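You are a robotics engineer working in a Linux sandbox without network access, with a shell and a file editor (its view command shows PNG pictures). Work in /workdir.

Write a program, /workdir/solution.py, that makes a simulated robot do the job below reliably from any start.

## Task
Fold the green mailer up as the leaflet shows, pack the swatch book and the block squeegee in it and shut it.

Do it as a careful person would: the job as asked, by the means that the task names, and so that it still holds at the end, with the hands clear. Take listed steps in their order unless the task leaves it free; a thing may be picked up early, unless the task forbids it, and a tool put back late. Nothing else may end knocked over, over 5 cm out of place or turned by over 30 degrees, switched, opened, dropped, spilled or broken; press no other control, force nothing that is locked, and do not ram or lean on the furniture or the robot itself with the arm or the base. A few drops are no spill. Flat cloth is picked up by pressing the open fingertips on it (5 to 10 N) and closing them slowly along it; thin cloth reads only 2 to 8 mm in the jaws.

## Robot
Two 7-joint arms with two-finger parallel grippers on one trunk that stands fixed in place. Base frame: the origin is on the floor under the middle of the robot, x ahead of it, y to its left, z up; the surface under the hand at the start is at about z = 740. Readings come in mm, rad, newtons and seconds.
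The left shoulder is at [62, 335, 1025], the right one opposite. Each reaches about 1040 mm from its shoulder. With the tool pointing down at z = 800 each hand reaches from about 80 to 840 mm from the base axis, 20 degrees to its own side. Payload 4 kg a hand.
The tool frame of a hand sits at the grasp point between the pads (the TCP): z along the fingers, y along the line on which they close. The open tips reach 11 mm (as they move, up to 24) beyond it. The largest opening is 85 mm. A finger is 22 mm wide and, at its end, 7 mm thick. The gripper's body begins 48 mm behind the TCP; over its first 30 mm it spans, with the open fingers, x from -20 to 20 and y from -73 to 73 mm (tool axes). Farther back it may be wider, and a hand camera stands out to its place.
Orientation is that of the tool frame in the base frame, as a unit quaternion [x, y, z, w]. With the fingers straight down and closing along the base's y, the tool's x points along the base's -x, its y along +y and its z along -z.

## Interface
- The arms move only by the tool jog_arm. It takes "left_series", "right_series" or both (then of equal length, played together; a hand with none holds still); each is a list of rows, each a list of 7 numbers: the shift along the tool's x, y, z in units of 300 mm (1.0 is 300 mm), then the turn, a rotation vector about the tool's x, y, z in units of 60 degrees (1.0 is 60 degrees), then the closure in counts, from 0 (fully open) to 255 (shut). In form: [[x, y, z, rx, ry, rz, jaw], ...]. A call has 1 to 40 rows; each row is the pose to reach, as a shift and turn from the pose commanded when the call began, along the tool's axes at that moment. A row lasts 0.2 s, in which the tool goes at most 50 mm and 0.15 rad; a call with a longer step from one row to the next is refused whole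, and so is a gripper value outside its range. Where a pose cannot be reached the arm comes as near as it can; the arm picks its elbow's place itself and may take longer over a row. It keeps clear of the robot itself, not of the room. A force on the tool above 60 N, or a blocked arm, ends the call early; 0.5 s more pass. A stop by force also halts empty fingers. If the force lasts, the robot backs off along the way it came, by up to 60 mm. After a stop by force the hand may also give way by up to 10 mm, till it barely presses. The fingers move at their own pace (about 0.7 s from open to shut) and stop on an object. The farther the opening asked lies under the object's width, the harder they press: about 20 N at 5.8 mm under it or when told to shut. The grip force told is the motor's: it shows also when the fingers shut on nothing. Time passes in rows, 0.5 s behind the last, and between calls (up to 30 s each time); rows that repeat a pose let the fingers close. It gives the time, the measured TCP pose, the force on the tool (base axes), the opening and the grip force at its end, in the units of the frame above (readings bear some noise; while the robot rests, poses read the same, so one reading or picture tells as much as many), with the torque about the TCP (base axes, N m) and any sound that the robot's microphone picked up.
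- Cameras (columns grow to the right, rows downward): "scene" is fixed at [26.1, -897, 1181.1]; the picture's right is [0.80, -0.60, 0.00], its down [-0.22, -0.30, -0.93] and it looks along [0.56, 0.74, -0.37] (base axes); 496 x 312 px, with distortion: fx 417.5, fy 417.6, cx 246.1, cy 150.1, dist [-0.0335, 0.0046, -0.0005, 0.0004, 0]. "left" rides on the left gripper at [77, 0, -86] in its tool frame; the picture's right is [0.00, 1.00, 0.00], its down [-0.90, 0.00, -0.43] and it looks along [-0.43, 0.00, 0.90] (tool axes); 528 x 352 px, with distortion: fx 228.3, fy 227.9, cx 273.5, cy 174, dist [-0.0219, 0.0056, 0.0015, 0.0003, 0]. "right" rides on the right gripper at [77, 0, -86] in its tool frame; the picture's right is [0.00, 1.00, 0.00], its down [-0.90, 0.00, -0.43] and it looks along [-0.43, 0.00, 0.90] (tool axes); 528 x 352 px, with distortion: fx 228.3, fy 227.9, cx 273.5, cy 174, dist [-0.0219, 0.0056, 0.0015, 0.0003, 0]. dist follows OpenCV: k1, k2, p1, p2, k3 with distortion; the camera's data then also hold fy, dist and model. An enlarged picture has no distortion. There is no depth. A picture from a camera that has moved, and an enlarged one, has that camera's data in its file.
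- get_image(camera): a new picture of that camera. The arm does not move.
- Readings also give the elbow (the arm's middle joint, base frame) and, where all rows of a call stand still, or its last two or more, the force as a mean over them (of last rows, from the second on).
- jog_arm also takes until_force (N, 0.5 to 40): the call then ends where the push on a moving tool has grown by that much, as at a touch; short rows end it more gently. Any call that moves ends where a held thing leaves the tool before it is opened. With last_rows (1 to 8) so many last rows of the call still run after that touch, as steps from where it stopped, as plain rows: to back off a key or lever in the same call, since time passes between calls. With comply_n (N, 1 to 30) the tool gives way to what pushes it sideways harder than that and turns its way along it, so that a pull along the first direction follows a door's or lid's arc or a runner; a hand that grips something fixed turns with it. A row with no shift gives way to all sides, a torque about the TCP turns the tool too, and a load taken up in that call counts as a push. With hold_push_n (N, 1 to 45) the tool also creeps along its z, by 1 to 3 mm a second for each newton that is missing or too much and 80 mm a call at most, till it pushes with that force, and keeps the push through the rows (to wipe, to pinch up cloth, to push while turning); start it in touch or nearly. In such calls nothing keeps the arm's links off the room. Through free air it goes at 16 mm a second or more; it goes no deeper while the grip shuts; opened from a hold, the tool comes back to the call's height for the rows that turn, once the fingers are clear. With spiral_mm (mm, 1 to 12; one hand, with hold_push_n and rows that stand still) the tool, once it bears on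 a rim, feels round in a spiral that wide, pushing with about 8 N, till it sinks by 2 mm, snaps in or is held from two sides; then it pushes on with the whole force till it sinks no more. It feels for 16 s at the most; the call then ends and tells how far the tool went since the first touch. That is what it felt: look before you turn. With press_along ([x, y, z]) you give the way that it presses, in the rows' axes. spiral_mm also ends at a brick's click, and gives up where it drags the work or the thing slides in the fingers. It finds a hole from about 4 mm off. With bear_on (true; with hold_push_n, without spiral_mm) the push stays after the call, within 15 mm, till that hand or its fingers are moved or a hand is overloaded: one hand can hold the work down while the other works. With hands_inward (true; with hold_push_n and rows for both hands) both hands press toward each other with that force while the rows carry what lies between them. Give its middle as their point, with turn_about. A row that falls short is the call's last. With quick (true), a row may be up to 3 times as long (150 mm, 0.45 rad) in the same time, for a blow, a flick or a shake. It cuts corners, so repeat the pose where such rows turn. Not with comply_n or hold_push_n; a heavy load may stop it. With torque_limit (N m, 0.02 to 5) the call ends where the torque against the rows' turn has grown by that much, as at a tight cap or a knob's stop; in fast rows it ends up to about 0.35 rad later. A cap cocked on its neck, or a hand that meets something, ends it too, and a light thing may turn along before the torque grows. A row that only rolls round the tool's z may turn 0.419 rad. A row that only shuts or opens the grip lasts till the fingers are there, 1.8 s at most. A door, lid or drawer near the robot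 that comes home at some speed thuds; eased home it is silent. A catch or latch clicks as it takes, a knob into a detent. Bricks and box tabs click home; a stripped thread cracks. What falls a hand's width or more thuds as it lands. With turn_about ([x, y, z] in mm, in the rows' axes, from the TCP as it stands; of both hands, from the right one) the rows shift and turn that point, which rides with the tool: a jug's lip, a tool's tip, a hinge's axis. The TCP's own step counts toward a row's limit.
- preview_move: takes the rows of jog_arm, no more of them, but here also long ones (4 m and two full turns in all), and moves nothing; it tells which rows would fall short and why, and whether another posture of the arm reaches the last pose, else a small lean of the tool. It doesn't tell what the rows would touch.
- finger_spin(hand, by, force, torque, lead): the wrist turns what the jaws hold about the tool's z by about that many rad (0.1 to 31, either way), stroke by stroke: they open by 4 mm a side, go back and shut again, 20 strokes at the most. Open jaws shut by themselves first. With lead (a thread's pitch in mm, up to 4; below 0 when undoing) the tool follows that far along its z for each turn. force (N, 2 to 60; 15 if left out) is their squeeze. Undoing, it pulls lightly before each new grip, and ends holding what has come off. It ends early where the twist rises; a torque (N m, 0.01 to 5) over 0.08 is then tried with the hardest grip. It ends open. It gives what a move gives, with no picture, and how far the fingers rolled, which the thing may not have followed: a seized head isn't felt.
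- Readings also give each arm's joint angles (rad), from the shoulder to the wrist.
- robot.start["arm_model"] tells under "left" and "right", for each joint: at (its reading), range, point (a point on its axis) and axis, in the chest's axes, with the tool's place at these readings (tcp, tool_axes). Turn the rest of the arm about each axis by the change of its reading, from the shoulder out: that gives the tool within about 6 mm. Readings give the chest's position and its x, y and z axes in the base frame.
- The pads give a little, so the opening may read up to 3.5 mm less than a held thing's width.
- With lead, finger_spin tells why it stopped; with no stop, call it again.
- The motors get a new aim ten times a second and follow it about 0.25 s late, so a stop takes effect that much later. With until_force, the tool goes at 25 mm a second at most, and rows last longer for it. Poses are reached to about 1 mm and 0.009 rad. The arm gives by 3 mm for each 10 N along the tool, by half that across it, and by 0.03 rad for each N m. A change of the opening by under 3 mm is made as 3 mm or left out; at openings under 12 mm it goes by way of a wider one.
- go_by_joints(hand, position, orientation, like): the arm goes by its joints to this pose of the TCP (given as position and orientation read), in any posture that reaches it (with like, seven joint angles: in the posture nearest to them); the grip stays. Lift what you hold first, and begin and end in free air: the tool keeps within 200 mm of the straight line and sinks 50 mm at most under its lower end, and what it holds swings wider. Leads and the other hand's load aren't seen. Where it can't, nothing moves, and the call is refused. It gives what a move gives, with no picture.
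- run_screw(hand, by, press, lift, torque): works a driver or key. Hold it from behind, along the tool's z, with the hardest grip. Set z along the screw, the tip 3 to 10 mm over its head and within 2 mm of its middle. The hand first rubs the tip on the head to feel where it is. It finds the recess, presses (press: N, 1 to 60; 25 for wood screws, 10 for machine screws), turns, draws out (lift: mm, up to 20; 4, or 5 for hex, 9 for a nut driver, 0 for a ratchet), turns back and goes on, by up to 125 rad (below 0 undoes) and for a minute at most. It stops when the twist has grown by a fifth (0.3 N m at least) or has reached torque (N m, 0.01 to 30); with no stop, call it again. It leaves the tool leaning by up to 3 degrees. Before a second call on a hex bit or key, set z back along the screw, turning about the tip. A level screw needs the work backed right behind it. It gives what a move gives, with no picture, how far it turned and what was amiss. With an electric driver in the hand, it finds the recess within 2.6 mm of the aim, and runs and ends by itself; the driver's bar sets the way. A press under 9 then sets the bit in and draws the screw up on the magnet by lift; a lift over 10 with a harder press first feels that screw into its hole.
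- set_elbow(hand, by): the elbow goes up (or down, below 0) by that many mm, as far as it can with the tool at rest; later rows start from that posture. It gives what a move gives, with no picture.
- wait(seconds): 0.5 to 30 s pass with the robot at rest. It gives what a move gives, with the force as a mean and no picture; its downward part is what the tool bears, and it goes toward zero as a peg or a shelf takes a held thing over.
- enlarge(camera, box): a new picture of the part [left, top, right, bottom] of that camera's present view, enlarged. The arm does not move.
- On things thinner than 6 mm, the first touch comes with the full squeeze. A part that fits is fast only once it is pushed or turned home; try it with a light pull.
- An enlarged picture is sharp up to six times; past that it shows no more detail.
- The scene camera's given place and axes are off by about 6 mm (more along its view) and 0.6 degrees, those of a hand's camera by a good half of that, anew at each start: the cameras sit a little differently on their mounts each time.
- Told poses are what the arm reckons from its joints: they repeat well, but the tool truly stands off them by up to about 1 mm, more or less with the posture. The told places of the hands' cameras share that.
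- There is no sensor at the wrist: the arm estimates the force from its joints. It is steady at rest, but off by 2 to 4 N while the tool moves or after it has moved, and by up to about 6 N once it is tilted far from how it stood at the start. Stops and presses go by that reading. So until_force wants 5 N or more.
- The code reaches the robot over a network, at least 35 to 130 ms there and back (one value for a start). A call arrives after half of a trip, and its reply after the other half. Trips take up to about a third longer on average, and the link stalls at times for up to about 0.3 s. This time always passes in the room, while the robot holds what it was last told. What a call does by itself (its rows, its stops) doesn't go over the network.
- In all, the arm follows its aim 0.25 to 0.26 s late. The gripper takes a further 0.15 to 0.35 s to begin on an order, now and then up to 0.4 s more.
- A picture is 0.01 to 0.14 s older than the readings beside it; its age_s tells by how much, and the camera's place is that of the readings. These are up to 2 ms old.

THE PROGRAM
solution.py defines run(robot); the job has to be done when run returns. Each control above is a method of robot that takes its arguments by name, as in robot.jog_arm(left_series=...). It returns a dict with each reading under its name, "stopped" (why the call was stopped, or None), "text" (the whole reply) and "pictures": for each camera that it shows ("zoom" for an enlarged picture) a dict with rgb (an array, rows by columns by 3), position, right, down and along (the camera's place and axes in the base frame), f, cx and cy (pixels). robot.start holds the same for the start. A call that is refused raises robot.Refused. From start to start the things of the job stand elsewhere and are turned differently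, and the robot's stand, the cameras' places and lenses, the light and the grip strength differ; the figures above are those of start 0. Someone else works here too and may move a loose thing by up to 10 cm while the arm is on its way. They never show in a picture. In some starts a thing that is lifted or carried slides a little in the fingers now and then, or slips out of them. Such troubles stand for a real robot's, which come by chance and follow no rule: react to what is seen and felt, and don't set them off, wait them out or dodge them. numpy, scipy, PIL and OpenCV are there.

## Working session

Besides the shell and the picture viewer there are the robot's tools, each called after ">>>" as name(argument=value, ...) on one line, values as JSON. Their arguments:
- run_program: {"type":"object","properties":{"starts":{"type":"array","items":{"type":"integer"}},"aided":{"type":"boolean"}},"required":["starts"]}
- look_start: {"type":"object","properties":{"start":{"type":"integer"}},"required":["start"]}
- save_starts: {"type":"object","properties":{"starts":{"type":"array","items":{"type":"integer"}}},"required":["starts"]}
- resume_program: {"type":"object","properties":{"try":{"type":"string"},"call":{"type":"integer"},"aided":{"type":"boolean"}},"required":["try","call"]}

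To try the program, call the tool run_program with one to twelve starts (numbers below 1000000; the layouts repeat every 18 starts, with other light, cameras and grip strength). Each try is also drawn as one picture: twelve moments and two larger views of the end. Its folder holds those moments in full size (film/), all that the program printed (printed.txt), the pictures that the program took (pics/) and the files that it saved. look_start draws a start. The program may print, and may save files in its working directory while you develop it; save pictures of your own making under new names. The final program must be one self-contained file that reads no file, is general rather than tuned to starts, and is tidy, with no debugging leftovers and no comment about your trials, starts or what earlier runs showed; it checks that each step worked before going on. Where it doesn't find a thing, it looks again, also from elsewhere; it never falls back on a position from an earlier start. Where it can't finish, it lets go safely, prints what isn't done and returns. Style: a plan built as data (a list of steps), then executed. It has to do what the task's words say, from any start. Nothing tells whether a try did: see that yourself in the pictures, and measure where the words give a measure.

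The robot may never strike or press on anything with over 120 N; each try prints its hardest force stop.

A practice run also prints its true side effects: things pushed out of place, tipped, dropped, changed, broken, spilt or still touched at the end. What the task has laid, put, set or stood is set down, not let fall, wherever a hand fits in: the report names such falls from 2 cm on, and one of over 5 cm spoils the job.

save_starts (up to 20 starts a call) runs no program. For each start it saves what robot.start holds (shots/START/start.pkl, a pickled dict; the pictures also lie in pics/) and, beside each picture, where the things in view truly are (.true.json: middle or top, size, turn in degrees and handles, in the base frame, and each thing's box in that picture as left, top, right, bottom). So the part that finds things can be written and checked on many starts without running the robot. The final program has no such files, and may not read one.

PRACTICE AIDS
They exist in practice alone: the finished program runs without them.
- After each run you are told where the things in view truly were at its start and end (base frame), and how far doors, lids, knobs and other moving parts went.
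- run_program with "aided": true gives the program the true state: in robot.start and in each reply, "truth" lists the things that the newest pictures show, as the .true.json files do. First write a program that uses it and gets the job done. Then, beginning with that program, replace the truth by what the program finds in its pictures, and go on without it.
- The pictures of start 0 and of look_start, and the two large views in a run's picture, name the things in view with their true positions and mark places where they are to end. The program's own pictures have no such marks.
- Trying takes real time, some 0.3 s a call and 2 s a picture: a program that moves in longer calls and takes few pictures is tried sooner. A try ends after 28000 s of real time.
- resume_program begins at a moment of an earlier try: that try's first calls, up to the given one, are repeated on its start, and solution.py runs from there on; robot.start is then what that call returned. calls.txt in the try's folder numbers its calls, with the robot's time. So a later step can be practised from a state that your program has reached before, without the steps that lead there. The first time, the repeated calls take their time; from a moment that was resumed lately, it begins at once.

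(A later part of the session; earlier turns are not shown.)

>>> run_program(starts=[13,14,15,16,17,0,2,6,9], aided=true)

```text
start 13: the program ran to its end; ended at 686 s after 347 calls; force stops 0; side effects: none; picture: runs/062_start13/film.png
truly, at the start (base frame, mm): green mailer middle [537.0, -61.0, 741.0], turned 163.0 degrees; swatch book middle [691.0, 203.0, 749.0], turned -74.0 degrees; green mailer inside top [536.0, -64.0, 743.0], turned 163.0 degrees; block squeegee middle [591.0, -355.0, 748.0], turned -117.0 degrees; green mailer front wall middle [563.0, 22.0, 741.0], turned to 0.0 degrees (shut 90.0, open 0.0); green mailer right front ear middle [453.0, 55.0, 741.0], turned to -0.0 degrees (shut 90.0, open 0.0); green mailer right outer wall middle [419.0, -24.0, 741.0], turned to -0.0 degrees (shut 90.0, open 0.0); green mailer lid middle [486.0, -225.0, 741.0], turned to -0.0 degrees (shut 90.0, open 0.0); green mailer left front ear middle [672.0, -13.0, 741.0], turned to -0.0 degrees (shut 90.0, open 0.0); green mailer right wall top middle [386.0, -14.0, 741.0], turned to 0.0 degrees (shut 90.0, open 0.0); green mailer tuck flap middle [461.0, -303.0, 741.0], turned to -0.0 degrees (shut 90.0, open 0.0); green mailer back wall middle [511.0, -144.0, 741.0], turned to -0.0 degrees (shut 90.0, open 0.0); green mailer left lid wing middle [585.0, -257.0, 741.0], turned to 0.0 degrees (shut 90.0, open 0.0); green mailer right inner wall middle [354.0, -4.0, 741.0], turned to 0.0 degrees (shut 90.0, open 0.0); green mailer right lid wing middle [386.0, -195.0, 741.0], turned to 0.0 degrees (shut 90.0, open 0.0); green mailer left back ear middle [621.0, -177.0, 741.0], turned to 0.0 degrees (shut 90.0, open 0.0)
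truly, at the end (base frame, mm): green mailer right wall top middle [465.0, -94.0, 802.0], turned to 92.9 degrees (shut 90.0, open 0.0); green mailer left wall top middle [467.0, 86.0, 802.0], turned to 92.2 degrees (shut 90.0, open 0.0); green mailer right outer wall middle [465.0, -98.0, 772.0], turned to 89.6 degrees (shut 90.0, open 0.0); green mailer right lid wing middle [466.0, -87.0, 778.0], turned to 89.1 degrees (shut 90.0, open 0.0); green mailer right inner wall middle [465.0, -91.0, 772.0], turned to 86.4 degrees (shut 90.0, open 0.0); green mailer left outer wall middle [467.0, 89.0, 772.0], turned to 89.6 degrees (shut 90.0, open 0.0); green mailer left lid wing middle [467.0, 77.0, 778.0], turned to 91.0 degrees (shut 90.0, open 0.0); green mailer left inner wall middle [467.0, 82.0, 772.0], turned to 87.1 degrees (shut 90.0, open 0.0); green mailer lid middle [466.0, -4.0, 800.0], turned to 91.4 degrees (shut 90.0, open 0.0); green mailer back wall middle [522.0, -5.0, 772.0], turned to 91.0 degrees (shut 90.0, open 0.0); green mailer front wall middle [409.0, -4.0, 772.0], turned to 89.4 degrees (shut 90.0, open 0.0)
truly, parts that move: green mailer front wall turns from 90 (shut) to 0 (open) degrees: 0 at the start, 0 to 159.7 on the way, 89.4 at the end; green mailer right front ear turns from 90 (shut) to 0 (open) degrees: -0 at the start, -73.4 to 172 on the way, 89.5 at the end; green mailer right outer wall turns from 90 (shut) to 0 (open) degrees: -0 at the start, -0.1 to 90.4 on the way, 89.6 at the end; green mailer lid turns from 90 (shut) to 0 (open) degrees: -0 at the start, -72.2 to 91.4 on the way, 91.4 at the end; green mailer left front ear turns from 90 (shut) to 0 (open) degrees: -0 at the start, -73.4 to 172 on the way, 89.5 at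 the end; green mailer right wall top turns from 90 (shut) to 0 (open) degrees: 0 at the start, -0.2 to 98.2 on the way, 92.9 at the end; green mailer tuck flap turns from 90 (shut) to 0 (open) degrees: -0 at the start, -21.6 to 124.3 on the way, 88.1 at the end; green mailer back wall turns from 90 (shut) to 0 (open) degrees: -0 at the start, -0 to 161.9 on the way, 91 at the end
DONE

start 14: the program ran to its end; ended at 669 s after 329 calls; force stops 0; side effects: none; picture: runs/062_start14/film.png
truly, at the start (base frame, mm): green mailer middle [501.0, -185.0, 741.0], turned 142.0 degrees; swatch book middle [506.0, 160.0, 749.0], turned 7.0 degrees; green mailer inside top [498.0, -188.0, 743.0], turned 142.0 degrees; block squeegee middle [545.0, -457.0, 748.0], turned -60.0 degrees; green mailer left lid wing middle [476.0, -386.0, 741.0], turned to 0.0 degrees (shut 90.0, open 0.0); green mailer left back ear middle [538.0, -323.0, 741.0], turned to 0.0 degrees (shut 90.0, open 0.0); green mailer lid middle [394.0, -321.0, 741.0], turned to -0.0 degrees (shut 90.0, open 0.0); green mailer left inner wall middle [651.0, -303.0, 741.0], turned to 0.0 degrees (shut 90.0, open 0.0); green mailer left wall top middle [625.0, -282.0, 741.0], turned to 0.0 degrees (shut 90.0, open 0.0); green mailer tuck flap middle [344.0, -386.0, 741.0], turned to -0.0 degrees (shut 90.0, open 0.0); green mailer left outer wall middle [598.0, -261.0, 741.0], turned to -0.0 degrees (shut 90.0, open 0.0); green mailer back wall middle [447.0, -254.0, 741.0], turned to -0.0 degrees (shut 90.0, open 0.0); green mailer right inner wall middle [350.0, -68.0, 741.0], turned to 0.0 degrees (shut 90.0, open 0.0); green mailer right front ear middle [463.0, -47.0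, 741.0], turned to -0.0 degrees (shut 90.0, open 0.0); green mailer right wall top middle [376.0, -88.0, 741.0], turned to 0.0 degrees (shut 90.0, open 0.0); green mailer right outer wall middle [403.0, -109.0, 741.0], turned to -0.0 degrees (shut 90.0, open 0.0)
truly, at the end (base frame, mm): green mailer right wall top middle [486.0, -92.0, 802.0], turned to 92.6 degrees (shut 90.0, open 0.0); green mailer left wall top middle [479.0, 88.0, 802.0], turned to 92.1 degrees (shut 90.0, open 0.0); green mailer right outer wall middle [486.0, -96.0, 772.0], turned to 89.6 degrees (shut 90.0, open 0.0); green mailer left outer wall middle [479.0, 91.0, 772.0], turned to 89.6 degrees (shut 90.0, open 0.0); green mailer right lid wing middle [486.0, -84.0, 778.0], turned to 89.1 degrees (shut 90.0, open 0.0); green mailer right inner wall middle [486.0, -88.0, 772.0], turned to 86.7 degrees (shut 90.0, open 0.0); green mailer left lid wing middle [480.0, 80.0, 778.0], turned to 90.7 degrees (shut 90.0, open 0.0); green mailer left inner wall middle [479.0, 84.0, 772.0], turned to 87.2 degrees (shut 90.0, open 0.0); green mailer lid middle [483.0, -2.0, 800.0], turned to 91.4 degrees (shut 90.0, open 0.0); green mailer front wall middle [426.0, -4.0, 772.0], turned to 89.3 degrees (shut 90.0, open 0.0); green mailer back wall middle [538.0, 0.0, 772.0], turned to 91.0 degrees (shut 90.0, open 0.0)
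truly, parts that move: green mailer left lid wing turns from 90 (shut) to 0 (open) degrees: 0 at the start, -0.1 to 172 on the way, 90.7 at the end; green mailer left back ear turns from 90 (shut) to 0 (open) degrees: 0 at the start, -76.1 to 172 on the way, 89.5 at the end; green mailer lid turns from 90 (shut) to 0 (open) degrees: -0 at the start, -72 to 91.4 on the way, 91.4 at the end; green mailer left inner wall turns from 90 (shut) to 0 (open) degrees: 0 at the start, 0 to 109.4 on the way, 87.2 at the end; green mailer left wall top turns from 90 (shut) to 0 (open) degrees: 0 at the start, -0.4 to 99 on the way, 92.1 at the end; green mailer tuck flap turns from 90 (shut) to 0 (open) degrees: -0 at the start, -21.6 to 123.6 on the way, 88.2 at the end; green mailer left outer wall turns from 90 (shut) to 0 (open) degrees: -0 at the start, -3.4 to 90.4 on the way, 89.6 at the end; green mailer back wall turns from 90 (shut) to 0 (open) degrees: -0 at the start, -0.4 to 162 on the way, 91 at the end
DONE

start 15: the program ran to its end; ended at 676 s after 345 calls; force stops 0; side effects: none; picture: runs/062_start15/film.png
truly, at the start (base frame, mm): green mailer middle [512.0, -19.0, 741.0], turned -151.0 degrees; swatch book middle [459.0, 327.0, 749.0], turned 0.0 degrees; green mailer inside top [514.0, -22.0, 743.0], turned -151.0 degrees; block squeegee middle [380.0, -216.0, 748.0], turned 27.0 degrees; green mailer right back ear middle [453.0, -150.0, 741.0], turned to 0.0 degrees (shut 90.0, open 0.0); green mailer left front ear middle [571.0, 112.0, 741.0], turned to -0.0 degrees (shut 90.0, open 0.0); green mailer right outer wall middle [404.0, -79.0, 741.0], turned to -0.0 degrees (shut 90.0, open 0.0); green mailer right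 wall top middle [374.0, -96.0, 741.0], turned to 0.0 degrees (shut 90.0, open 0.0); green mailer right inner wall middle [345.0, -112.0, 741.0], turned to 0.0 degrees (shut 90.0, open 0.0); green mailer right lid wing middle [505.0, -221.0, 741.0], turned to 0.0 degrees (shut 90.0, open 0.0); green mailer front wall middle [470.0, 57.0, 741.0], turned to 0.0 degrees (shut 90.0, open 0.0); green mailer back wall middle [554.0, -95.0, 741.0], turned to -0.0 degrees (shut 90.0, open 0.0); green mailer right front ear middle [370.0, 0.0, 741.0], turned to -0.0 degrees (shut 90.0, open 0.0); green mailer lid middle [596.0, -170.0, 741.0], turned to -0.0 degrees (shut 90.0, open 0.0); green mailer left outer wall middle [620.0, 41.0, 741.0], turned to -0.0 degrees (shut 90.0, open 0.0); green mailer left wall top middle [650.0, 58.0, 741.0], turned to 0.0 degrees (shut 90.0, open 0.0)
truly, at the end (base frame, mm): green mailer right wall top middle [478.0, -94.0, 802.0], turned to 92.6 degrees (shut 90.0, open 0.0); green mailer left wall top middle [483.0, 86.0, 802.0], turned to 92.0 degrees (shut 90.0, open 0.0); green mailer right outer wall middle [478.0, -98.0, 772.0], turned to 89.6 degrees (shut 90.0, open 0.0); green mailer right lid wing middle [479.0, -87.0, 778.0], turned to 89.1 degrees (shut 90.0, open 0.0); green mailer left outer wall middle [483.0, 89.0, 772.0], turned to 89.6 degrees (shut 90.0, open 0.0); green mailer right inner wall middle [478.0, -91.0, 772.0], turned to 86.7 degrees (shut 90.0, open 0.0); green mailer left lid wing middle [483.0, 77.0, 778.0], turned to 91.8 degrees (shut 90.0, open 0.0); green mailer left inner wall middle [483.0, 82.0, 772.0], turned to 87.3 degrees (shut 90.0, open 0.0); green mailer lid middle [481.0, -4.0, 800.0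], turned to 91.4 degrees (shut 90.0, open 0.0); green mailer back wall middle [536.0, -6.0, 772.0], turned to 91.0 degrees (shut 90.0, open 0.0); green mailer front wall middle [424.0, -3.0, 772.0], turned to 89.4 degrees (shut 90.0, open 0.0); leaflet middle [865.0, -89.0, 873.0], turned -102.0 degrees
truly, parts that move: green mailer right back ear turns from 90 (shut) to 0 (open) degrees: 0 at the start, -77.1 to 172 on the way, 89.5 at the end; green mailer left front ear turns from 90 (shut) to 0 (open) degrees: -0 at the start, -64.2 to 172 on the way, 89.5 at the end; green mailer right outer wall turns from 90 (shut) to 0 (open) degrees: -0 at the start, -0 to 90.4 on the way, 89.6 at the end; green mailer right wall top turns from 90 (shut) to 0 (open) degrees: 0 at the start, 0 to 99 on the way, 92.6 at the end; green mailer right inner wall turns from 90 (shut) to 0 (open) degrees: 0 at the start, 0 to 109 on the way, 86.7 at the end; green mailer right lid wing turns from 90 (shut) to 0 (open) degrees: 0 at the start, -0.5 to 172 on the way, 89.1 at the end; green mailer front wall turns from 90 (shut) to 0 (open) degrees: 0 at the start, 0 to 156.9 on the way, 89.4 at the end; green mailer back wall turns from 90 (shut) to 0 (open) degrees: -0 at the start, -0.1 to 162.3 on the way, 91 at the end
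shut the lid: the lid stands at 85 degrees
DONE

start 16: the program ran to its end; ended at 655 s after 336 calls; force stops 0; side effects: none; picture: runs/062_start16/film.png
truly, at the start (base frame, mm): green mailer middle [507.0, -89.0, 741.0], turned -130.0 degrees; swatch book middle [479.0, 248.0, 749.0], turned -156.0 degrees; green mailer inside top [510.0, -92.0, 743.0], turned -130.0 degrees; block squeegee middle [491.0, -388.0, 748.0], turned -11.0 degrees; green mailer left front ear middle [516.0, 54.0, 741.0], turned to -0.0 degrees (shut 90.0, open 0.0); green mailer left wall top middle [609.0, 31.0, 741.0], turned to 0.0 degrees (shut 90.0, open 0.0); green mailer left inner wall middle [630.0, 56.0, 741.0], turned to 0.0 degrees (shut 90.0, open 0.0); green mailer left outer wall middle [587.0, 5.0, 741.0], turned to -0.0 degrees (shut 90.0, open 0.0); green mailer right back ear middle [498.0, -232.0, 741.0], turned to 0.0 degrees (shut 90.0, open 0.0); green mailer front wall middle [441.0, -33.0, 741.0], turned to 0.0 degrees (shut 90.0, open 0.0); green mailer right wall top middle [404.0, -210.0, 741.0], turned to 0.0 degrees (shut 90.0, open 0.0); green mailer right inner wall middle [383.0, -235.0, 741.0], turned to 0.0 degrees (shut 90.0, open 0.0); green mailer right outer wall middle [426.0, -184.0, 741.0], turned to -0.0 degrees (shut 90.0, open 0.0); green mailer right lid wing middle [571.0, -281.0, 741.0], turned to 0.0 degrees (shut 90.0, open 0.0); green mailer left back ear middle [646.0, -57.0, 741.0], turned to 0.0 degrees (shut 90.0, open 0.0); green mailer back wall middle [573.0, -146.0, 741.0], turned to -0.0 degrees (shut 90.0, open 0.0)
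truly, at the end (base frame, mm): green mailer right wall top middle [464.0, -99.0, 802.0], turned to 92.3 degrees (shut 90.0, open 0.0); green mailer left wall top middle [471.0, 82.0, 802.0], turned to 91.7 degrees (shut 90.0, open 0.0); green mailer right outer wall middle [464.0, -102.0, 772.0], turned to 89.6 degrees (shut 90.0, open 0.0); green mailer right lid wing middle [465.0, -91.0, 778.0], turned to 89.0 degrees (shut 90.0, open 0.0); green mailer right inner wall middle [464.0, -95.0, 772.0], turned to 87.1 degrees (shut 90.0, open 0.0); green mailer left outer wall middle [472.0, 85.0, 772.0], turned to 89.6 degrees (shut 90.0, open 0.0); green mailer left lid wing middle [472.0, 73.0, 778.0], turned to 91.9 degrees (shut 90.0, open 0.0); green mailer left inner wall middle [471.0, 78.0, 772.0], turned to 87.6 degrees (shut 90.0, open 0.0); green mailer lid middle [468.0, -9.0, 800.0], turned to 91.4 degrees (shut 90.0, open 0.0); green mailer back wall middle [524.0, -11.0, 772.0], turned to 91.0 degrees (shut 90.0, open 0.0); green mailer front wall middle [411.0, -6.0, 772.0], turned to 89.3 degrees (shut 90.0, open 0.0)
truly, parts that move: green mailer left front ear turns from 90 (shut) to 0 (open) degrees: -0 at the start, -69 to 172 on the way, 89.5 at the end; green mailer left wall top turns from 90 (shut) to 0 (open) degrees: 0 at the start, -0.3 to 98.9 on the way, 91.7 at the end; green mailer left inner wall turns from 90 (shut) to 0 (open) degrees: 0 at the start, -0.1 to 107 on the way, 87.6 at the end; green mailer left outer wall turns from 90 (shut) to 0 (open) degrees: -0 at the start, -4.2 to 90.4 on the way, 89.6 at the end; green mailer right back ear turns from 90 (shut) to 0 (open) degrees: 0 at the start, -76.6 to 172 on the way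, 89.5 at the end; green mailer front wall turns from 90 (shut) to 0 (open) degrees: 0 at the start, 0 to 158.3 on the way, 89.3 at the end; green mailer right wall top turns from 90 (shut) to 0 (open) degrees: 0 at the start, -0.3 to 98.9 on the way, 92.3 at the end; green mailer right inner wall turns from 90 (shut) to 0 (open) degrees: 0 at the start, 0 to 109 on the way, 87.1 at the end
DONE

start 17: the program ran to its end; ended at 593 s after 305 calls; force stops 0; side effects: none; picture: runs/062_start17/film.png
truly, at the start (base frame, mm): green mailer middle [489.0, -51.0, 741.0], turned 4.0 degrees; swatch book middle [388.0, 311.0, 749.0], turned -108.0 degrees; green mailer inside top [488.0, -47.0, 743.0], turned 4.0 degrees; block squeegee middle [587.0, -277.0, 748.0], turned -56.0 degrees; green mailer front wall middle [495.0, -137.0, 741.0], turned to 0.0 degrees (shut 90.0, open 0.0); green mailer right front ear middle [609.0, -128.0, 741.0], turned to -0.0 degrees (shut 90.0, open 0.0); green mailer left front ear middle [380.0, -144.0, 741.0], turned to -0.0 degrees (shut 90.0, open 0.0); green mailer tuck flap middle [470.0, 203.0, 741.0], turned to -0.0 degrees (shut 90.0, open 0.0); green mailer lid middle [476.0, 121.0, 741.0], turned to -0.0 degrees (shut 90.0, open 0.0); green mailer left lid wing middle [372.0, 115.0, 741.0], turned to 0.0 degrees (shut 90.0, open 0.0); green mailer right outer wall middle [612.0, -42.0, 741.0], turned to -0.0 degrees (shut 90.0, open 0.0); green mailer left outer wall middle [365.0, -60.0, 741.0], turned to -0.0 degrees (shut 90.0, open 0.0); green mailer back wall middle [482.0, 36.0, 741.0], turned to -0.0 degrees (shut 90.0, open 0.0); green mailer left back ear middle [368.0, 27.0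, 741.0], turned to 0.0 degrees (shut 90.0, open 0.0); green mailer right lid wing middle [580.0, 130.0, 741.0], turned to 0.0 degrees (shut 90.0, open 0.0); green mailer right wall top middle [646.0, -39.0, 741.0], turned to 0.0 degrees (shut 90.0, open 0.0)
truly, at the end (base frame, mm): green mailer right wall top middle [477.0, -92.0, 802.0], turned to 92.7 degrees (shut 90.0, open 0.0); green mailer left wall top middle [478.0, 89.0, 802.0], turned to 92.0 degrees (shut 90.0, open 0.0); green mailer right outer wall middle [477.0, -95.0, 772.0], turned to 89.6 degrees (shut 90.0, open 0.0); green mailer left outer wall middle [478.0, 92.0, 772.0], turned to 89.6 degrees (shut 90.0, open 0.0); green mailer right lid wing middle [478.0, -84.0, 778.0], turned to 89.1 degrees (shut 90.0, open 0.0); green mailer left lid wing middle [479.0, 80.0, 778.0], turned to 92.3 degrees (shut 90.0, open 0.0); green mailer right inner wall middle [477.0, -88.0, 772.0], turned to 86.6 degrees (shut 90.0, open 0.0); green mailer left inner wall middle [478.0, 85.0, 772.0], turned to 87.3 degrees (shut 90.0, open 0.0); green mailer lid middle [478.0, -1.0, 800.0], turned to 91.4 degrees (shut 90.0, open 0.0); green mailer back wall middle [534.0, -2.0, 772.0], turned to 91.0 degrees (shut 90.0, open 0.0); green mailer front wall middle [421.0, -1.0, 772.0], turned to 89.4 degrees (shut 90.0, open 0.0)
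truly, parts that move: green mailer front wall turns from 90 (shut) to 0 (open) degrees: 0 at the start, 0 to 159 on the way, 89.4 at the end; green mailer right front ear turns from 90 (shut) to 0 (open) degrees: -0 at the start, -71.1 to 172 on the way, 89.5 at the end; green mailer left front ear turns from 90 (shut) to 0 (open) degrees: -0 at the start, -71.1 to 172 on the way, 89.5 at the end; green mailer tuck flap turns from 90 (shut) to 0 (open) degrees: -0 at the start, -22 to 124.6 on the way, 88.1 at the end; green mailer lid turns from 90 (shut) to 0 (open) degrees: -0 at the start, -72.4 to 91.5 on the way, 91.4 at the end; green mailer left lid wing turns from 90 (shut) to 0 (open) degrees: 0 at the start, -0.4 to 172 on the way, 92.3 at the end; green mailer right outer wall turns from 90 (shut) to 0 (open) degrees: -0 at the start, -0 to 90.4 on the way, 89.6 at the end; green mailer left outer wall turns from 90 (shut) to 0 (open) degrees: -0 at the start, -1.8 to 90.4 on the way, 89.6 at the end
shut the lid: the lid stands at 85 degrees
DONE

start 0: the program ran to its end; ended at 614 s after 309 calls; force stops 0; side effects: none; picture: runs/062_start0/film.png
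truly, at the start (base frame, mm): green mailer middle [499.0, -228.0, 741.0], turned -9.0 degrees; swatch book middle [506.0, 265.0, 749.0], turned -53.0 degrees; green mailer inside top [499.0, -224.0, 743.0], turned -9.0 degrees; block squeegee middle [504.0, -495.0, 748.0], turned -44.0 degrees; green mailer tuck flap middle [538.0, 23.0, 741.0], turned to -0.0 degrees (shut 90.0, open 0.0); green mailer left lid wing middle [422.0, -41.0, 741.0], turned to 0.0 degrees (shut 90.0, open 0.0); green mailer lid middle [525.0, -57.0, 741.0], turned to -0.0 degrees (shut 90.0, open 0.0); green mailer front wall middle [486.0, -314.0, 741.0], turned to 0.0 degrees (shut 90.0, open 0.0); green mailer left back ear middle [398.0, -126.0, 741.0], turned to 0.0 degrees (shut 90.0, open 0.0); green mailer right front ear middle [599.0, -330.0, 741.0], turned to -0.0 degrees (shut 90.0, open 0.0); green mailer back wall middle [512.0, -142.0, 741.0], turned to -0.0 degrees (shut 90.0, open 0.0); green mailer right lid wing middle [629.0, -73.0, 741.0], turned to 0.0 degrees (shut 90.0, open 0.0); green mailer left front ear middle [372.0, -295.0, 741.0], turned to -0.0 degrees (shut 90.0, open 0.0); green mailer right outer wall middle [621.0, -247.0, 741.0], turned to -0.0 degrees (shut 90.0, open 0.0); green mailer right wall top middle [655.0, -252.0, 741.0], turned to 0.0 degrees (shut 90.0, open 0.0); green mailer right back ear middle [626.0, -161.0, 741.0], turned to 0.0 degrees (shut 90.0, open 0.0)
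truly, at the end (base frame, mm): green mailer left wall top middle [484.0, 87.0, 802.0], turned to 92.1 degrees (shut 90.0, open 0.0); green mailer right wall top middle [478.0, -94.0, 802.0], turned to 93.2 degrees (shut 90.0, open 0.0); green mailer left outer wall middle [484.0, 90.0, 772.0], turned to 89.6 degrees (shut 90.0, open 0.0); green mailer right outer wall middle [478.0, -97.0, 772.0], turned to 89.6 degrees (shut 90.0, open 0.0); green mailer left lid wing middle [484.0, 78.0, 778.0], turned to 91.5 degrees (shut 90.0, open 0.0); green mailer left inner wall middle [484.0, 83.0, 772.0], turned to 87.2 degrees (shut 90.0, open 0.0); green mailer right lid wing middle [479.0, -86.0, 778.0], turned to 89.0 degrees (shut 90.0, open 0.0); green mailer right inner wall middle [478.0, -90.0, 772.0], turned to 86.1 degrees (shut 90.0, open 0.0); green mailer lid middle [481.0, -3.0, 800.0], turned to 91.3 degrees (shut 90.0, open 0.0); green mailer front wall middle [424.0, -2.0, 772.0], turned to 89.3 degrees (shut 90.0, open 0.0); green mailer back wall middle [537.0, -5.0, 772.0], turned to 91.1 degrees (shut 90.0, open 0.0)
truly, parts that move: green mailer tuck flap turns from 90 (shut) to 0 (open) degrees: -0 at the start, -21.6 to 127.3 on the way, 88.3 at the end; green mailer left lid wing turns from 90 (shut) to 0 (open) degrees: 0 at the start, -3.3 to 172 on the way, 91.5 at the end; green mailer lid turns from 90 (shut) to 0 (open) degrees: -0 at the start, -73.7 to 91.3 on the way, 91.3 at the end; green mailer front wall turns from 90 (shut) to 0 (open) degrees: 0 at the start, 0 to 158.5 on the way, 89.3 at the end; green mailer left back ear turns from 90 (shut) to 0 (open) degrees: 0 at the start, -76.3 to 172 on the way, 89.5 at the end; green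 mailer right front ear turns from 90 (shut) to 0 (open) degrees: -0 at the start, -69.7 to 172 on the way, 89.5 at the end; green mailer back wall turns from 90 (shut) to 0 (open) degrees: -0 at the start, -0.1 to 162 on the way, 91.1 at the end; green mailer right lid wing turns from 90 (shut) to 0 (open) degrees: 0 at the start, 0 to 172 on the way, 89 at the end
DONE

start 2: the program ran to its end; ended at 717 s after 355 calls; force stops 0; side effects: none; picture: runs/062_start2/film.png
truly, at the start (base frame, mm): green mailer middle [525.0, 70.0, 741.0], turned 108.0 degrees; swatch book middle [420.0, 403.0, 749.0], turned -158.0 degrees; green mailer inside top [521.0, 69.0, 743.0], turned 108.0 degrees; block squeegee middle [628.0, -201.0, 748.0], turned -67.0 degrees; green mailer left inner wall middle [585.0, -111.0, 741.0], turned to 0.0 degrees (shut 90.0, open 0.0); green mailer left wall top middle [575.0, -80.0, 741.0], turned to 0.0 degrees (shut 90.0, open 0.0); green mailer left back ear middle [480.0, -66.0, 741.0], turned to 0.0 degrees (shut 90.0, open 0.0); green mailer left outer wall middle [564.0, -48.0, 741.0], turned to -0.0 degrees (shut 90.0, open 0.0); green mailer left lid wing middle [394.0, -84.0, 741.0], turned to 0.0 degrees (shut 90.0, open 0.0); green mailer right inner wall middle [465.0, 251.0, 741.0], turned to 0.0 degrees (shut 90.0, open 0.0); green mailer right wall top middle [475.0, 220.0, 741.0], turned to 0.0 degrees (shut 90.0, open 0.0); green mailer left front ear middle [642.0, -12.0, 741.0], turned to -0.0 degrees (shut 90.0, open 0.0); green mailer right outer wall middle [486.0, 188.0, 741.0], turned to -0.0 degrees (shut 90.0, open 0.0); green mailer right front ear middle [570.0, 206.0,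 741.0], turned to -0.0 degrees (shut 90.0, open 0.0); green mailer back wall middle [442.0, 42.0, 741.0], turned to -0.0 degrees (shut 90.0, open 0.0); green mailer right back ear middle [407.0, 152.0, 741.0], turned to 0.0 degrees (shut 90.0, open 0.0)
truly, at the end (base frame, mm): green mailer right wall top middle [468.0, -95.0, 802.0], turned to 93.2 degrees (shut 90.0, open 0.0); green mailer left wall top middle [468.0, 85.0, 802.0], turned to 92.1 degrees (shut 90.0, open 0.0); green mailer right outer wall middle [468.0, -98.0, 772.0], turned to 89.6 degrees (shut 90.0, open 0.0); green mailer left outer wall middle [468.0, 89.0, 772.0], turned to 89.6 degrees (shut 90.0, open 0.0); green mailer right lid wing middle [469.0, -87.0, 778.0], turned to 89.0 degrees (shut 90.0, open 0.0); green mailer left lid wing middle [469.0, 76.0, 778.0], turned to 92.0 degrees (shut 90.0, open 0.0); green mailer right inner wall middle [468.0, -91.0, 772.0], turned to 86.1 degrees (shut 90.0, open 0.0); green mailer left inner wall middle [468.0, 81.0, 772.0], turned to 87.3 degrees (shut 90.0, open 0.0); green mailer lid middle [469.0, -5.0, 800.0], turned to 91.3 degrees (shut 90.0, open 0.0); green mailer back wall middle [524.0, -5.0, 772.0], turned to 91.1 degrees (shut 90.0, open 0.0); green mailer front wall middle [411.0, -5.0, 772.0], turned to 89.3 degrees (shut 90.0, open 0.0)
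truly, parts that move: green mailer left inner wall turns from 90 (shut) to 0 (open) degrees: 0 at the start, 0 to 109.1 on the way, 87.3 at the end; green mailer left wall top turns from 90 (shut) to 0 (open) degrees: 0 at the start, -0.4 to 99 on the way, 92.1 at the end; green mailer left back ear turns from 90 (shut) to 0 (open) degrees: 0 at the start, -74.8 to 172 on the way, 89.5 at the end; green mailer left outer wall turns from 90 (shut) to 0 (open) degrees: -0 at the start, -4.2 to 90.4 on the way, 89.6 at the end; green mailer left lid wing turns from 90 (shut) to 0 (open) degrees: 0 at the start, -0.1 to 172 on the way, 92 at the end; green mailer right inner wall turns from 90 (shut) to 0 (open) degrees: 0 at the start, 0 to 109.6 on the way, 86.1 at the end; green mailer right wall top turns from 90 (shut) to 0 (open) degrees: 0 at the start, -0.2 to 98.5 on the way, 93.2 at the end; green mailer left front ear turns from 90 (shut) to 0 (open) degrees: -0 at the start, -68.1 to 172 on the way, 89.5 at the end
raise the front wall: the front wall stands at 0 degrees
pack the block squeegee: the block squeegee lies askew in the mailer
DONE

start 6: the program ran to its end; ended at 591 s after 304 calls; force stops 0; side effects: none; picture: runs/062_start6/film.png
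truly, at the start (base frame, mm): green mailer middle [508.0, 48.0, 741.0], turned 42.0 degrees; swatch book middle [628.0, 413.0, 749.0], turned -67.0 degrees; green mailer inside top [505.0, 51.0, 743.0], turned 42.0 degrees; block squeegee middle [657.0, -326.0, 748.0], turned 156.0 degrees; green mailer right lid wing middle [469.0, 247.0, 741.0], turned to 0.0 degrees (shut 90.0, open 0.0); green mailer right back ear middle [536.0, 189.0, 741.0], turned to 0.0 degrees (shut 90.0, open 0.0); green mailer lid middle [392.0, 176.0, 741.0], turned to -0.0 degrees (shut 90.0, open 0.0); green mailer left front ear middle [480.0, -92.0, 741.0], turned to -0.0 degrees (shut 90.0, open 0.0); green mailer back wall middle [450.0, 113.0, 741.0], turned to -0.0 degrees (shut 90.0, open 0.0); green mailer right outer wall middle [600.0, 131.0, 741.0], turned to -0.0 degrees (shut 90.0, open 0.0); green mailer right wall top middle [625.0, 154.0, 741.0], turned to 0.0 degrees (shut 90.0, open 0.0); green mailer tuck flap middle [338.0, 237.0, 741.0], turned to -0.0 degrees (shut 90.0, open 0.0); green mailer right inner wall middle [650.0, 176.0, 741.0], turned to 0.0 degrees (shut 90.0, open 0.0); green mailer left wall top middle [391.0, -58.0, 741.0], turned to 0.0 degrees (shut 90.0, open 0.0); green mailer left inner wall middle [366.0, -80.0, 741.0], turned to 0.0 degrees (shut 90.0, open 0.0); green mailer left outer wall middle [416.0, -35.0, 741.0], turned to -0.0 degrees (shut 90.0, open 0.0)
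truly, at the end (base frame, mm): green mailer right wall top middle [466.0, -94.0, 802.0], turned to 92.4 degrees (shut 90.0, open 0.0); green mailer left wall top middle [467.0, 87.0, 802.0], turned to 92.1 degrees (shut 90.0, open 0.0); green mailer right outer wall middle [466.0, -97.0, 772.0], turned to 89.6 degrees (shut 90.0, open 0.0); green mailer right lid wing middle [467.0, -86.0, 778.0], turned to 89.1 degrees (shut 90.0, open 0.0); green mailer left outer wall middle [467.0, 90.0, 772.0], turned to 89.6 degrees (shut 90.0, open 0.0); green mailer right inner wall middle [466.0, -90.0, 772.0], turned to 86.9 degrees (shut 90.0, open 0.0); green mailer left lid wing middle [468.0, 77.0, 778.0], turned to 92.1 degrees (shut 90.0, open 0.0); green mailer left inner wall middle [467.0, 83.0, 772.0], turned to 87.2 degrees (shut 90.0, open 0.0); green mailer lid middle [467.0, -4.0, 800.0], turned to 91.4 degrees (shut 90.0, open 0.0); green mailer back wall middle [523.0, -4.0, 772.0], turned to 91.0 degrees (shut 90.0, open 0.0); green mailer front wall middle [410.0, -3.0, 772.0], turned to 89.4 degrees (shut 90.0, open 0.0)
truly, parts that move: green mailer right lid wing turns from 90 (shut) to 0 (open) degrees: 0 at the start, -0.2 to 172 on the way, 89.1 at the end; green mailer right back ear turns from 90 (shut) to 0 (open) degrees: 0 at the start, -74.1 to 172 on the way, 89.5 at the end; green mailer lid turns from 90 (shut) to 0 (open) degrees: -0 at the start, -71.2 to 91.5 on the way, 91.4 at the end; green mailer left front ear turns from 90 (shut) to 0 (open) degrees: -0 at the start, -72.5 to 172 on the way, 89.5 at the end; green mailer back wall turns from 90 (shut) to 0 (open) degrees: -0 at the start, -0 to 161.6 on the way, 91 at the end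; green mailer right outer wall turns from 90 (shut) to 0 (open) degrees: -0 at the start, -0 to 90.4 on the way, 89.6 at the end; green mailer right wall top turns from 90 (shut) to 0 (open) degrees: 0 at the start, 0 to 98.1 on the way, 92.4 at the end; green mailer tuck flap turns from 90 (shut) to 0 (open) degrees: -0 at the start, -21.7 to 124.4 on the way, 88.1 at the end
DONE

start 9: the program ran to its end; ended at 669 s after 330 calls; force stops 1, the hardest at 60 N; side effects: none; picture: runs/062_start9/film.png
truly, at the start (base frame, mm): green mailer middle [527.0, -115.0, 741.0], turned -109.0 degrees; swatch book middle [651.0, 229.0, 749.0], turned -71.0 degrees; green mailer inside top [531.0, -116.0, 743.0], turned -109.0 degrees; block squeegee middle [637.0, -317.0, 748.0], turned -63.0 degrees; green mailer left inner wall middle [589.0, 66.0, 741.0], turned to 0.0 degrees (shut 90.0, open 0.0); green mailer left wall top middle [578.0, 35.0, 741.0], turned to 0.0 degrees (shut 90.0, open 0.0); green mailer left front ear middle [483.0, 22.0, 741.0], turned to -0.0 degrees (shut 90.0, open 0.0); green mailer left outer wall middle [567.0, 3.0, 741.0], turned to -0.0 degrees (shut 90.0, open 0.0); green mailer right inner wall middle [466.0, -296.0, 741.0], turned to 0.0 degrees (shut 90.0, open 0.0); green mailer right wall top middle [477.0, -264.0, 741.0], turned to 0.0 degrees (shut 90.0, open 0.0); green mailer right outer wall middle [487.0, -232.0, 741.0], turned to -0.0 degrees (shut 90.0, open 0.0); green mailer right front ear middle [409.0, -196.0, 741.0], turned to -0.0 degrees (shut 90.0, open 0.0); green mailer left back ear middle [646.0, -34.0, 741.0], turned to 0.0 degrees (shut 90.0, open 0.0); green mailer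 right back ear middle [572.0, -251.0, 741.0], turned to 0.0 degrees (shut 90.0, open 0.0); green mailer front wall middle [445.0, -87.0, 741.0], turned to 0.0 degrees (shut 90.0, open 0.0); green mailer right lid wing middle [658.0, -269.0, 741.0], turned to 0.0 degrees (shut 90.0, open 0.0)
truly, at the end (base frame, mm): green mailer left wall top middle [479.0, 97.0, 802.0], turned to 91.7 degrees (shut 90.0, open 0.0); green mailer right wall top middle [473.0, -83.0, 802.0], turned to 92.7 degrees (shut 90.0, open 0.0); green mailer left outer wall middle [480.0, 101.0, 772.0], turned to 89.6 degrees (shut 90.0, open 0.0); green mailer left lid wing middle [480.0, 88.0, 778.0], turned to 91.7 degrees (shut 90.0, open 0.0); green mailer left inner wall middle [479.0, 93.0, 772.0], turned to 87.6 degrees (shut 90.0, open 0.0); green mailer right outer wall middle [473.0, -86.0, 772.0], turned to 89.6 degrees (shut 90.0, open 0.0); green mailer right lid wing middle [474.0, -75.0, 778.0], turned to 89.0 degrees (shut 90.0, open 0.0); green mailer right inner wall middle [473.0, -79.0, 772.0], turned to 86.7 degrees (shut 90.0, open 0.0); green mailer lid middle [477.0, 7.0, 800.0], turned to 91.4 degrees (shut 90.0, open 0.0); green mailer front wall middle [419.0, 9.0, 772.0], turned to 89.3 degrees (shut 90.0, open 0.0); green mailer back wall middle [532.0, 5.0, 772.0], turned to 91.0 degrees (shut 90.0, open 0.0)
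truly, parts that move: green mailer left inner wall turns from 90 (shut) to 0 (open) degrees: 0 at the start, 0 to 109.3 on the way, 87.6 at the end; green mailer left wall top turns from 90 (shut) to 0 (open) degrees: 0 at the start, -0.4 to 98.9 on the way, 91.7 at the end; green mailer left front ear turns from 90 (shut) to 0 (open) degrees: -0 at the start, -68.4 to 172 on the way, 89.5 at the end; green mailer left outer wall turns from 90 (shut) to 0 (open) degrees: -0 at the start, -2.5 to 90.4 on the way, 89.6 at the end; green mailer right inner wall turns from 90 (shut) to 0 (open) degrees: 0 at the start, 0 to 108.9 on the way, 86.7 at the end; green mailer right wall top turns from 90 (shut) to 0 (open) degrees: 0 at the start, -0.3 to 99 on the way, 92.7 at the end; green mailer right outer wall turns from 90 (shut) to 0 (open) degrees: -0 at the start, -0 to 90.4 on the way, 89.6 at the end; green mailer right front ear turns from 90 (shut) to 0 (open) degrees: -0 at the start, -68.4 to 172 on the way, 89.5 at the end
lay the blank out: stopped in row 32 (left hand): the force on the tool passed its limit at 60 N (the readings are from after the stop); the commanded pose is now the measured one
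DONE
```

```bash
cd /workdir/runs
for s in 15 17; do grep -E " 15 shut" 062_start$s/steps.txt | cut -c1-170; done; grep -E " (1|3|12) (lay|raise|pack)|seen|slide" 062_start2/steps.txt | cut -c1-220;  grep -E " 1 lay|slide" 062_start9/steps.txt | cut -c1-250; grep -h seen 062*/steps.txt | cut -c1-110; grep -h " 15 shut" 05[23]*/steps.txt 062*/steps.txt | grep -o "n[0-9]* m.*" | cut -c1-50 | tr '\n' ';'
```

```text
[335] 658s 15 shut_lid F18 [480.3  -4.  -91.6] e[ 0.3 -0.  -0.6] n465 m[0.025]  l=85/91 f=86/88 !! the lid stands at 85 degrees
[345] 675s 15 shut_lid F15 [480.5  -4.2 -91.7] e[ 0.5 -0.2 -0.7] n440 m[0.013]  l=89/91 f=88/88 
[295] 576s 15 shut_lid F15 [476.8  -0.9 -90.7] e[-1.2  0.1 -0.7] n356 m[0.021]  l=85/92 f=90/88 !! the lid stands at 85 degrees
[305] 593s 15 shut_lid F17 [476.7  -0.7 -90.5] e[-1.3  0.3 -0.5] n372 m[0.016]  l=89/91 f=88/88 
[57] 112s 1 lay_out F20 [537.9 -51.9   1.8] e[ 2.9 -2.9 -0.2] n124 m[0.033, 0.037, 0.039] [[485, 52, 108], [484, 53, 108], [553, 0, 57], [540, -5, 6], [537, -7, 2]] 
[83] 160s 3 raise_front_wall F24 [535.3 -49.6   1.8] e[-0.7 -0.6 -0.2] n327 m[0.011]  fw=0/3 rfe=2/0 lfe=1/0 !! the front wall stands at 0 degrees
[99] 192s 3 raise_front_wall F25 [536.1 -49.    1.9] e[ 0.1  0.  -0.1] n352 m[0.011]  fw=92/89 rfe=-38/-33 lfe=-32/-33 
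     seen uv[1.3 0.8] z12 fl3 p0 r0 yaw0 sh0.62 true uv[ 0.4 -0.7] z12 yaw-1 tilt0
     seen uv[-12.   -1.9] z51 fl3 p60 r0 yaw-20 sh0.91 true uv[ 1.6 -0.2] z29 yaw0 tilt0
[265] 517s 12 pack F6 [468.2  -2.4 -90.1] e[ 0.2  0.6 -0.1] n339 m[0.037]  !! the block squeegee lies askew in the mailer
     seen uv[1.3 2.5] z28 fl20 p0 r0 yaw0 sh0.89 true uv[ 1.6 -0.2] z29 yaw0 tilt0
     seen uv[-0.   3.2] z28 fl20 p0 r0 yaw0 sh0.90 true uv[0.5 1.1] z29 yaw0 tilt0
[288] 568s 12 pack F5 [467.9  -2.5 -90.2] e[-0.1  0.5 -0.2] n338 m[0.036]  
    37 slide_blank stopped in row 32 (left hand): the force on the tool passed its limit at 60
[41] 83s 1 lay_out F18 [ 526.5 -112.1 -109. ] e[-13.5 -93.1 -33. ] n283 m[0.024, 0.023] [[569, -127, -109], [569, -127, -109]] !! stopped in row 32 (left hand): the force on the tool passed its limit at 60 N (the readings are from after the stop); th
[69] 133s 1 lay_out F18 [527.1 -44.8  -2.1] e[ 0.1  2.2 -0.1] n186 m[0.03, 0.036, 0.037] [[584, -6, -76], [534, 5, -15], [529, 0, -2]] 
     seen uv[-0.8 -0.2] z12 fl3 p0 r0 yaw-0 sh0.62 true uv[-1.6 -0.6] z12 yaw0 tilt0
     seen uv[-1.1  4.9] z28 fl20 p0 r0 yaw-0 sh0.94 true uv[0.3 3.2] z29 yaw0 tilt0
     seen uv[1.8 0.4] z12 fl3 p0 r0 yaw-0 sh0.63 true uv[ 0.6 -0.9] z12 yaw-0 tilt0
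     seen uv[1.8 1.4] z28 fl20 p0 r0 yaw-0 sh0.93 true uv[ 1.  -0.3] z29 yaw-0 tilt0
     seen uv[-0.3  1.4] z12 fl3 p0 r0 yaw-0 sh0.61 true uv[0.6 0.3] z12 yaw0 tilt0
     seen uv[-0.9  2. ] z28 fl20 p0 r0 yaw-0 sh0.96 true uv[-2.   0.4] z29 yaw0 tilt0
     seen uv[4.9 1.9] z12 fl3 p0 r0 yaw-1 sh0.63 true uv[ 5.3 -0.2] z12 yaw0 tilt0
     seen uv[0.9 0.1] z28 fl20 p0 r0 yaw0 sh0.97 true uv[ 0.3 -0.2] z29 yaw0 tilt0
     seen uv[1.9 0.4] z12 fl3 p0 r0 yaw1 sh0.63 true uv[-0.1 -0.2] z12 yaw0 tilt0
     seen uv[-1.1  4.2] z28 fl20 p0 r0 yaw-1 sh0.96 true uv[-2.1  1.6] z29 yaw-1 tilt0
     seen uv[1.8 1.3] z12 fl3 p0 r0 yaw-1 sh0.63 true uv[0.5 0.4] z12 yaw-0 tilt0
     seen uv[-2.7  1.3] z28 fl20 p0 r0 yaw0 sh0.96 true uv[-2.6 -0. ] z29 yaw0 tilt0
     seen uv[1.3 0.8] z12 fl3 p0 r0 yaw0 sh0.62 true uv[ 0.4 -0.7] z12 yaw-1 tilt0
     seen uv[-12.   -1.9] z51 fl3 p60 r0 yaw-20 sh0.91 true uv[ 1.6 -0.2] z29 yaw0 tilt0
     seen uv[1.3 2.5] z28 fl20 p0 r0 yaw0 sh0.89 true uv[ 1.6 -0.2] z29 yaw0 tilt0
     seen uv[-0.   3.2] z28 fl20 p0 r0 yaw0 sh0.90 true uv[0.5 1.1] z29 yaw0 tilt0
     seen uv[3.1 1.5] z12 fl3 p0 r0 yaw-0 sh0.63 true uv[2.5 0.4] z12 yaw0 tilt0
     seen uv[ 3.1 -1. ] z28 fl20 p0 r0 yaw0 sh0.97 true uv[ 2.3 -0.7] z29 yaw0 tilt0
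     seen uv[-1.2 -1.3] z12 fl3 p0 r0 yaw0 sh0.63 true uv[-2.3 -1.7] z12 yaw1 tilt0
     seen uv[-1.   2.2] z28 fl20 p0 r0 yaw-0 sh0.95 true uv[-0.8 -0.5] z29 yaw-0 tilt0
n386 m[0.017]  l=86/92 f=88/88 ;n393 m[0.018]  l=91/91 f=76/88 ;n389 m[0.024]  l=86/91 f=81/88 ;n440 m[0.015]  l=90/92 f=88/88 ;n428 m[0.015]  l=92/92 f=74/88 ;n426 m[0.018]  l=90/92 f=88/88 ;n413 m[0.029]  l=86/91 f=84/88 ;n370 m[0.012]  l=98/91 f=88/88 rw=76/89 ;n289 m[0.032]  l=51/50 f=52/52 !! the lid stands a;n444 m[0.012]  l=90/92 f=88/88 ;n362 m[0.019]  l=90/91 f=88/88 ;n411 m[0.023]  l=86/91 f=81/88 ;n381 m[0.008]  l=106/91 f=88/88 ;n465 m[0.025]  l=85/91 f=86/88 !! the lid stands a;n440 m[0.013]  l=89/91 f=88/88 ;n379 m[0.019]  fw=102/89 l=86/91 f=83/88 ;n356 m[0.021]  l=85/92 f=90/88 !! the lid stands a;n372 m[0.016]  l=89/91 f=88/88 ;n414 m[0.015]  l=87/91 f=80/88 ;n369 m[0.012]  l=111/91 f=88/88 ;n448 m[0.016]  l=86/91 f=85/88 ;
```

```bash
cd /workdir/runs; n=$(grep -m1 "slide_blank stopped" 062_start9/steps.txt | awk '{print $1}'); grep -E "^($((n-2))|$((n-1))|$n) " 062_start9/log.txt | cut -c1-260; grep -E "raise_front|lift_edge|fold_wall" 062_start2/log.txt | head -12 | cut -c1-24,25-70,118-200
```

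```text
35 slide_blank t=66.1 l [610.6  61.6 789.8] F[-1.6  0.3 -0.9] w0.0 q[0.11, 1.12, -0.82, 1.14, 0.78, 1.18, 2.49] | r [ 463.6 -289.4  789.1] F[ 0.3 -0.2  0.4] w0.0 q[-0.3, 0.71, -0.58, 1.97, 0.63, 0.65, 1.5]
36 slide_blank t=67.5 l [610.7  62.3 766.5] F[-3.8  1.9 10.3] w0.0 q[0.11, 1.15, -0.8, 1.16, 0.8, 1.14, 2.48] | r [ 463.9 -290.4  766.5] F[-2.5  0.3 17.8] w0.0 q[-0.27, 0.75, -0.53, 1.98, 0.67, 0.59, 1.47]
37 slide_blank t=74.4 l [424.1 159.4 764.2] F[-0.9  0.6 -0.6] w0.0 q[0.04, 0.76, -0.57, 2.0, 0.74, 0.6, 1.47] | r [ 570.7 -189.1  766.9] F[0.2 0.2 1.7] w0.0 q[-0.14, 0.99, -0.74, 1.52, 0.78, 0.94, 2.13]
70 raise_front_wall t=134.5 l [558.9 -20.7 876.8] F[-0.1  0.1  3.9] w87] | r [ 565.1 -179.1  884.4] F[1.1 0.6 0.2] w0.0 q[-0.19, 0.86, -0.93, 1.44, 0.72,
71 raise_front_wall t=136.2 l [559.2 -21.6 757.1] F[-3.5  2.6 23. ] w87] | r [ 564.9 -178.7  763.5] F[-1.1  0.2  5.9] w0.0 q[-0.14, 1.02, -0.81, 1.54, 0.
72 lift_edge t=137.4 l [559.3 -21.6 757.2] F[-3.9  3.  22.5] w85.6 q[-[ 565.4 -170.5  763.6] F[ -2.  -10.    7.5] w0.0 q[-0.12, 1.02, -0.8, 1.52, 0.85, 0
73 lift_edge t=141.4 l [559.3 -21.6 757.1] F[-3.6  2.9 22.6] w85.6 q[-[ 563.4 -131.2  814.4] F[-0.5 -0.1  0. ] w0.0 q[-0.06, 0.97, -0.85, 1.45, 0.78, 1.0
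74 lift_edge t=142.8 l [559.3 -21.6 757.1] F[-3.5  3.1 23.2] w85.6 q[-[ 563.9 -178.7  822.9] F[-0.1  0.9 -0.1] w0.0 q[-0.18, 0.94, -0.88, 1.5, 0.79, 1.08
75 raise_front_wall t=144.8 l [559.4 -21.6 757.1] F[-2.8  2.2 23. ] w87] | r [ 564.1 -165.8  769.2] F[ 2.6  0.3 -1.1] w0.0 q[-0.65, 1.35, -1.17, 1.6, 0.6
76 fold_wall_over t=148.4 l [559.4 -21.6 757.1] F[-3.   2.4 23.2] w85. | r [561.  -76.6 788.2] F[ 3.6  0.  -0.4] w0.0 q[-0.47, 1.29, -1.14, 1.6, 0.64, 0.
77 fold_wall_over t=150.4 l [559.5 -21.7 757.1] F[-3.   2.4 23.4] w85. | r [561.5 -76.5 780.5] F[ 2.4  1.1 -1.6] w0.0 q[-0.47, 1.3, -1.14, 1.6, 0.65, 0.6
78 fold_wall_over t=153.8 l [559.5 -21.7 757.1] F[-3.   2.3 23.3] w85. | r [ 563.3 -142.3  801.5] F[ 3.3  2.4 -2.1] w0.0 q[-0.61, 1.29, -1.2, 1.61, 0.63,
79 raise_front_wall t=154.9 l [559.5 -21.7 757.1] F[-3.   2.4 23.4] w87] | r [ 564.4 -174.5  858.7] F[ 2.1  1.4 -0.4] w0.0 q[-0.69, 1.22, -1.28, 1.58, 0.
80 raise_front_wall t=156.5 l [558.6 -20.7 877.3] F[-1.9 -1.3  2.4] w85] | r [ 564.8 -173.9  858.2] F[ 2.4  1.  -1. ] w0.0 q[-0.69, 1.22, -1.28, 1.58, 0.
84 raise_front_wall t=163.4 l [558.7 -21.8 876.6] F[-0.8 -1.   3.5] w87] | r [ 564.2 -178.8  883.8] F[ 0.8 -1.1  1.3] w0.0 q[-0.22, 0.89, -1.0, 1.44, 0.7
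```

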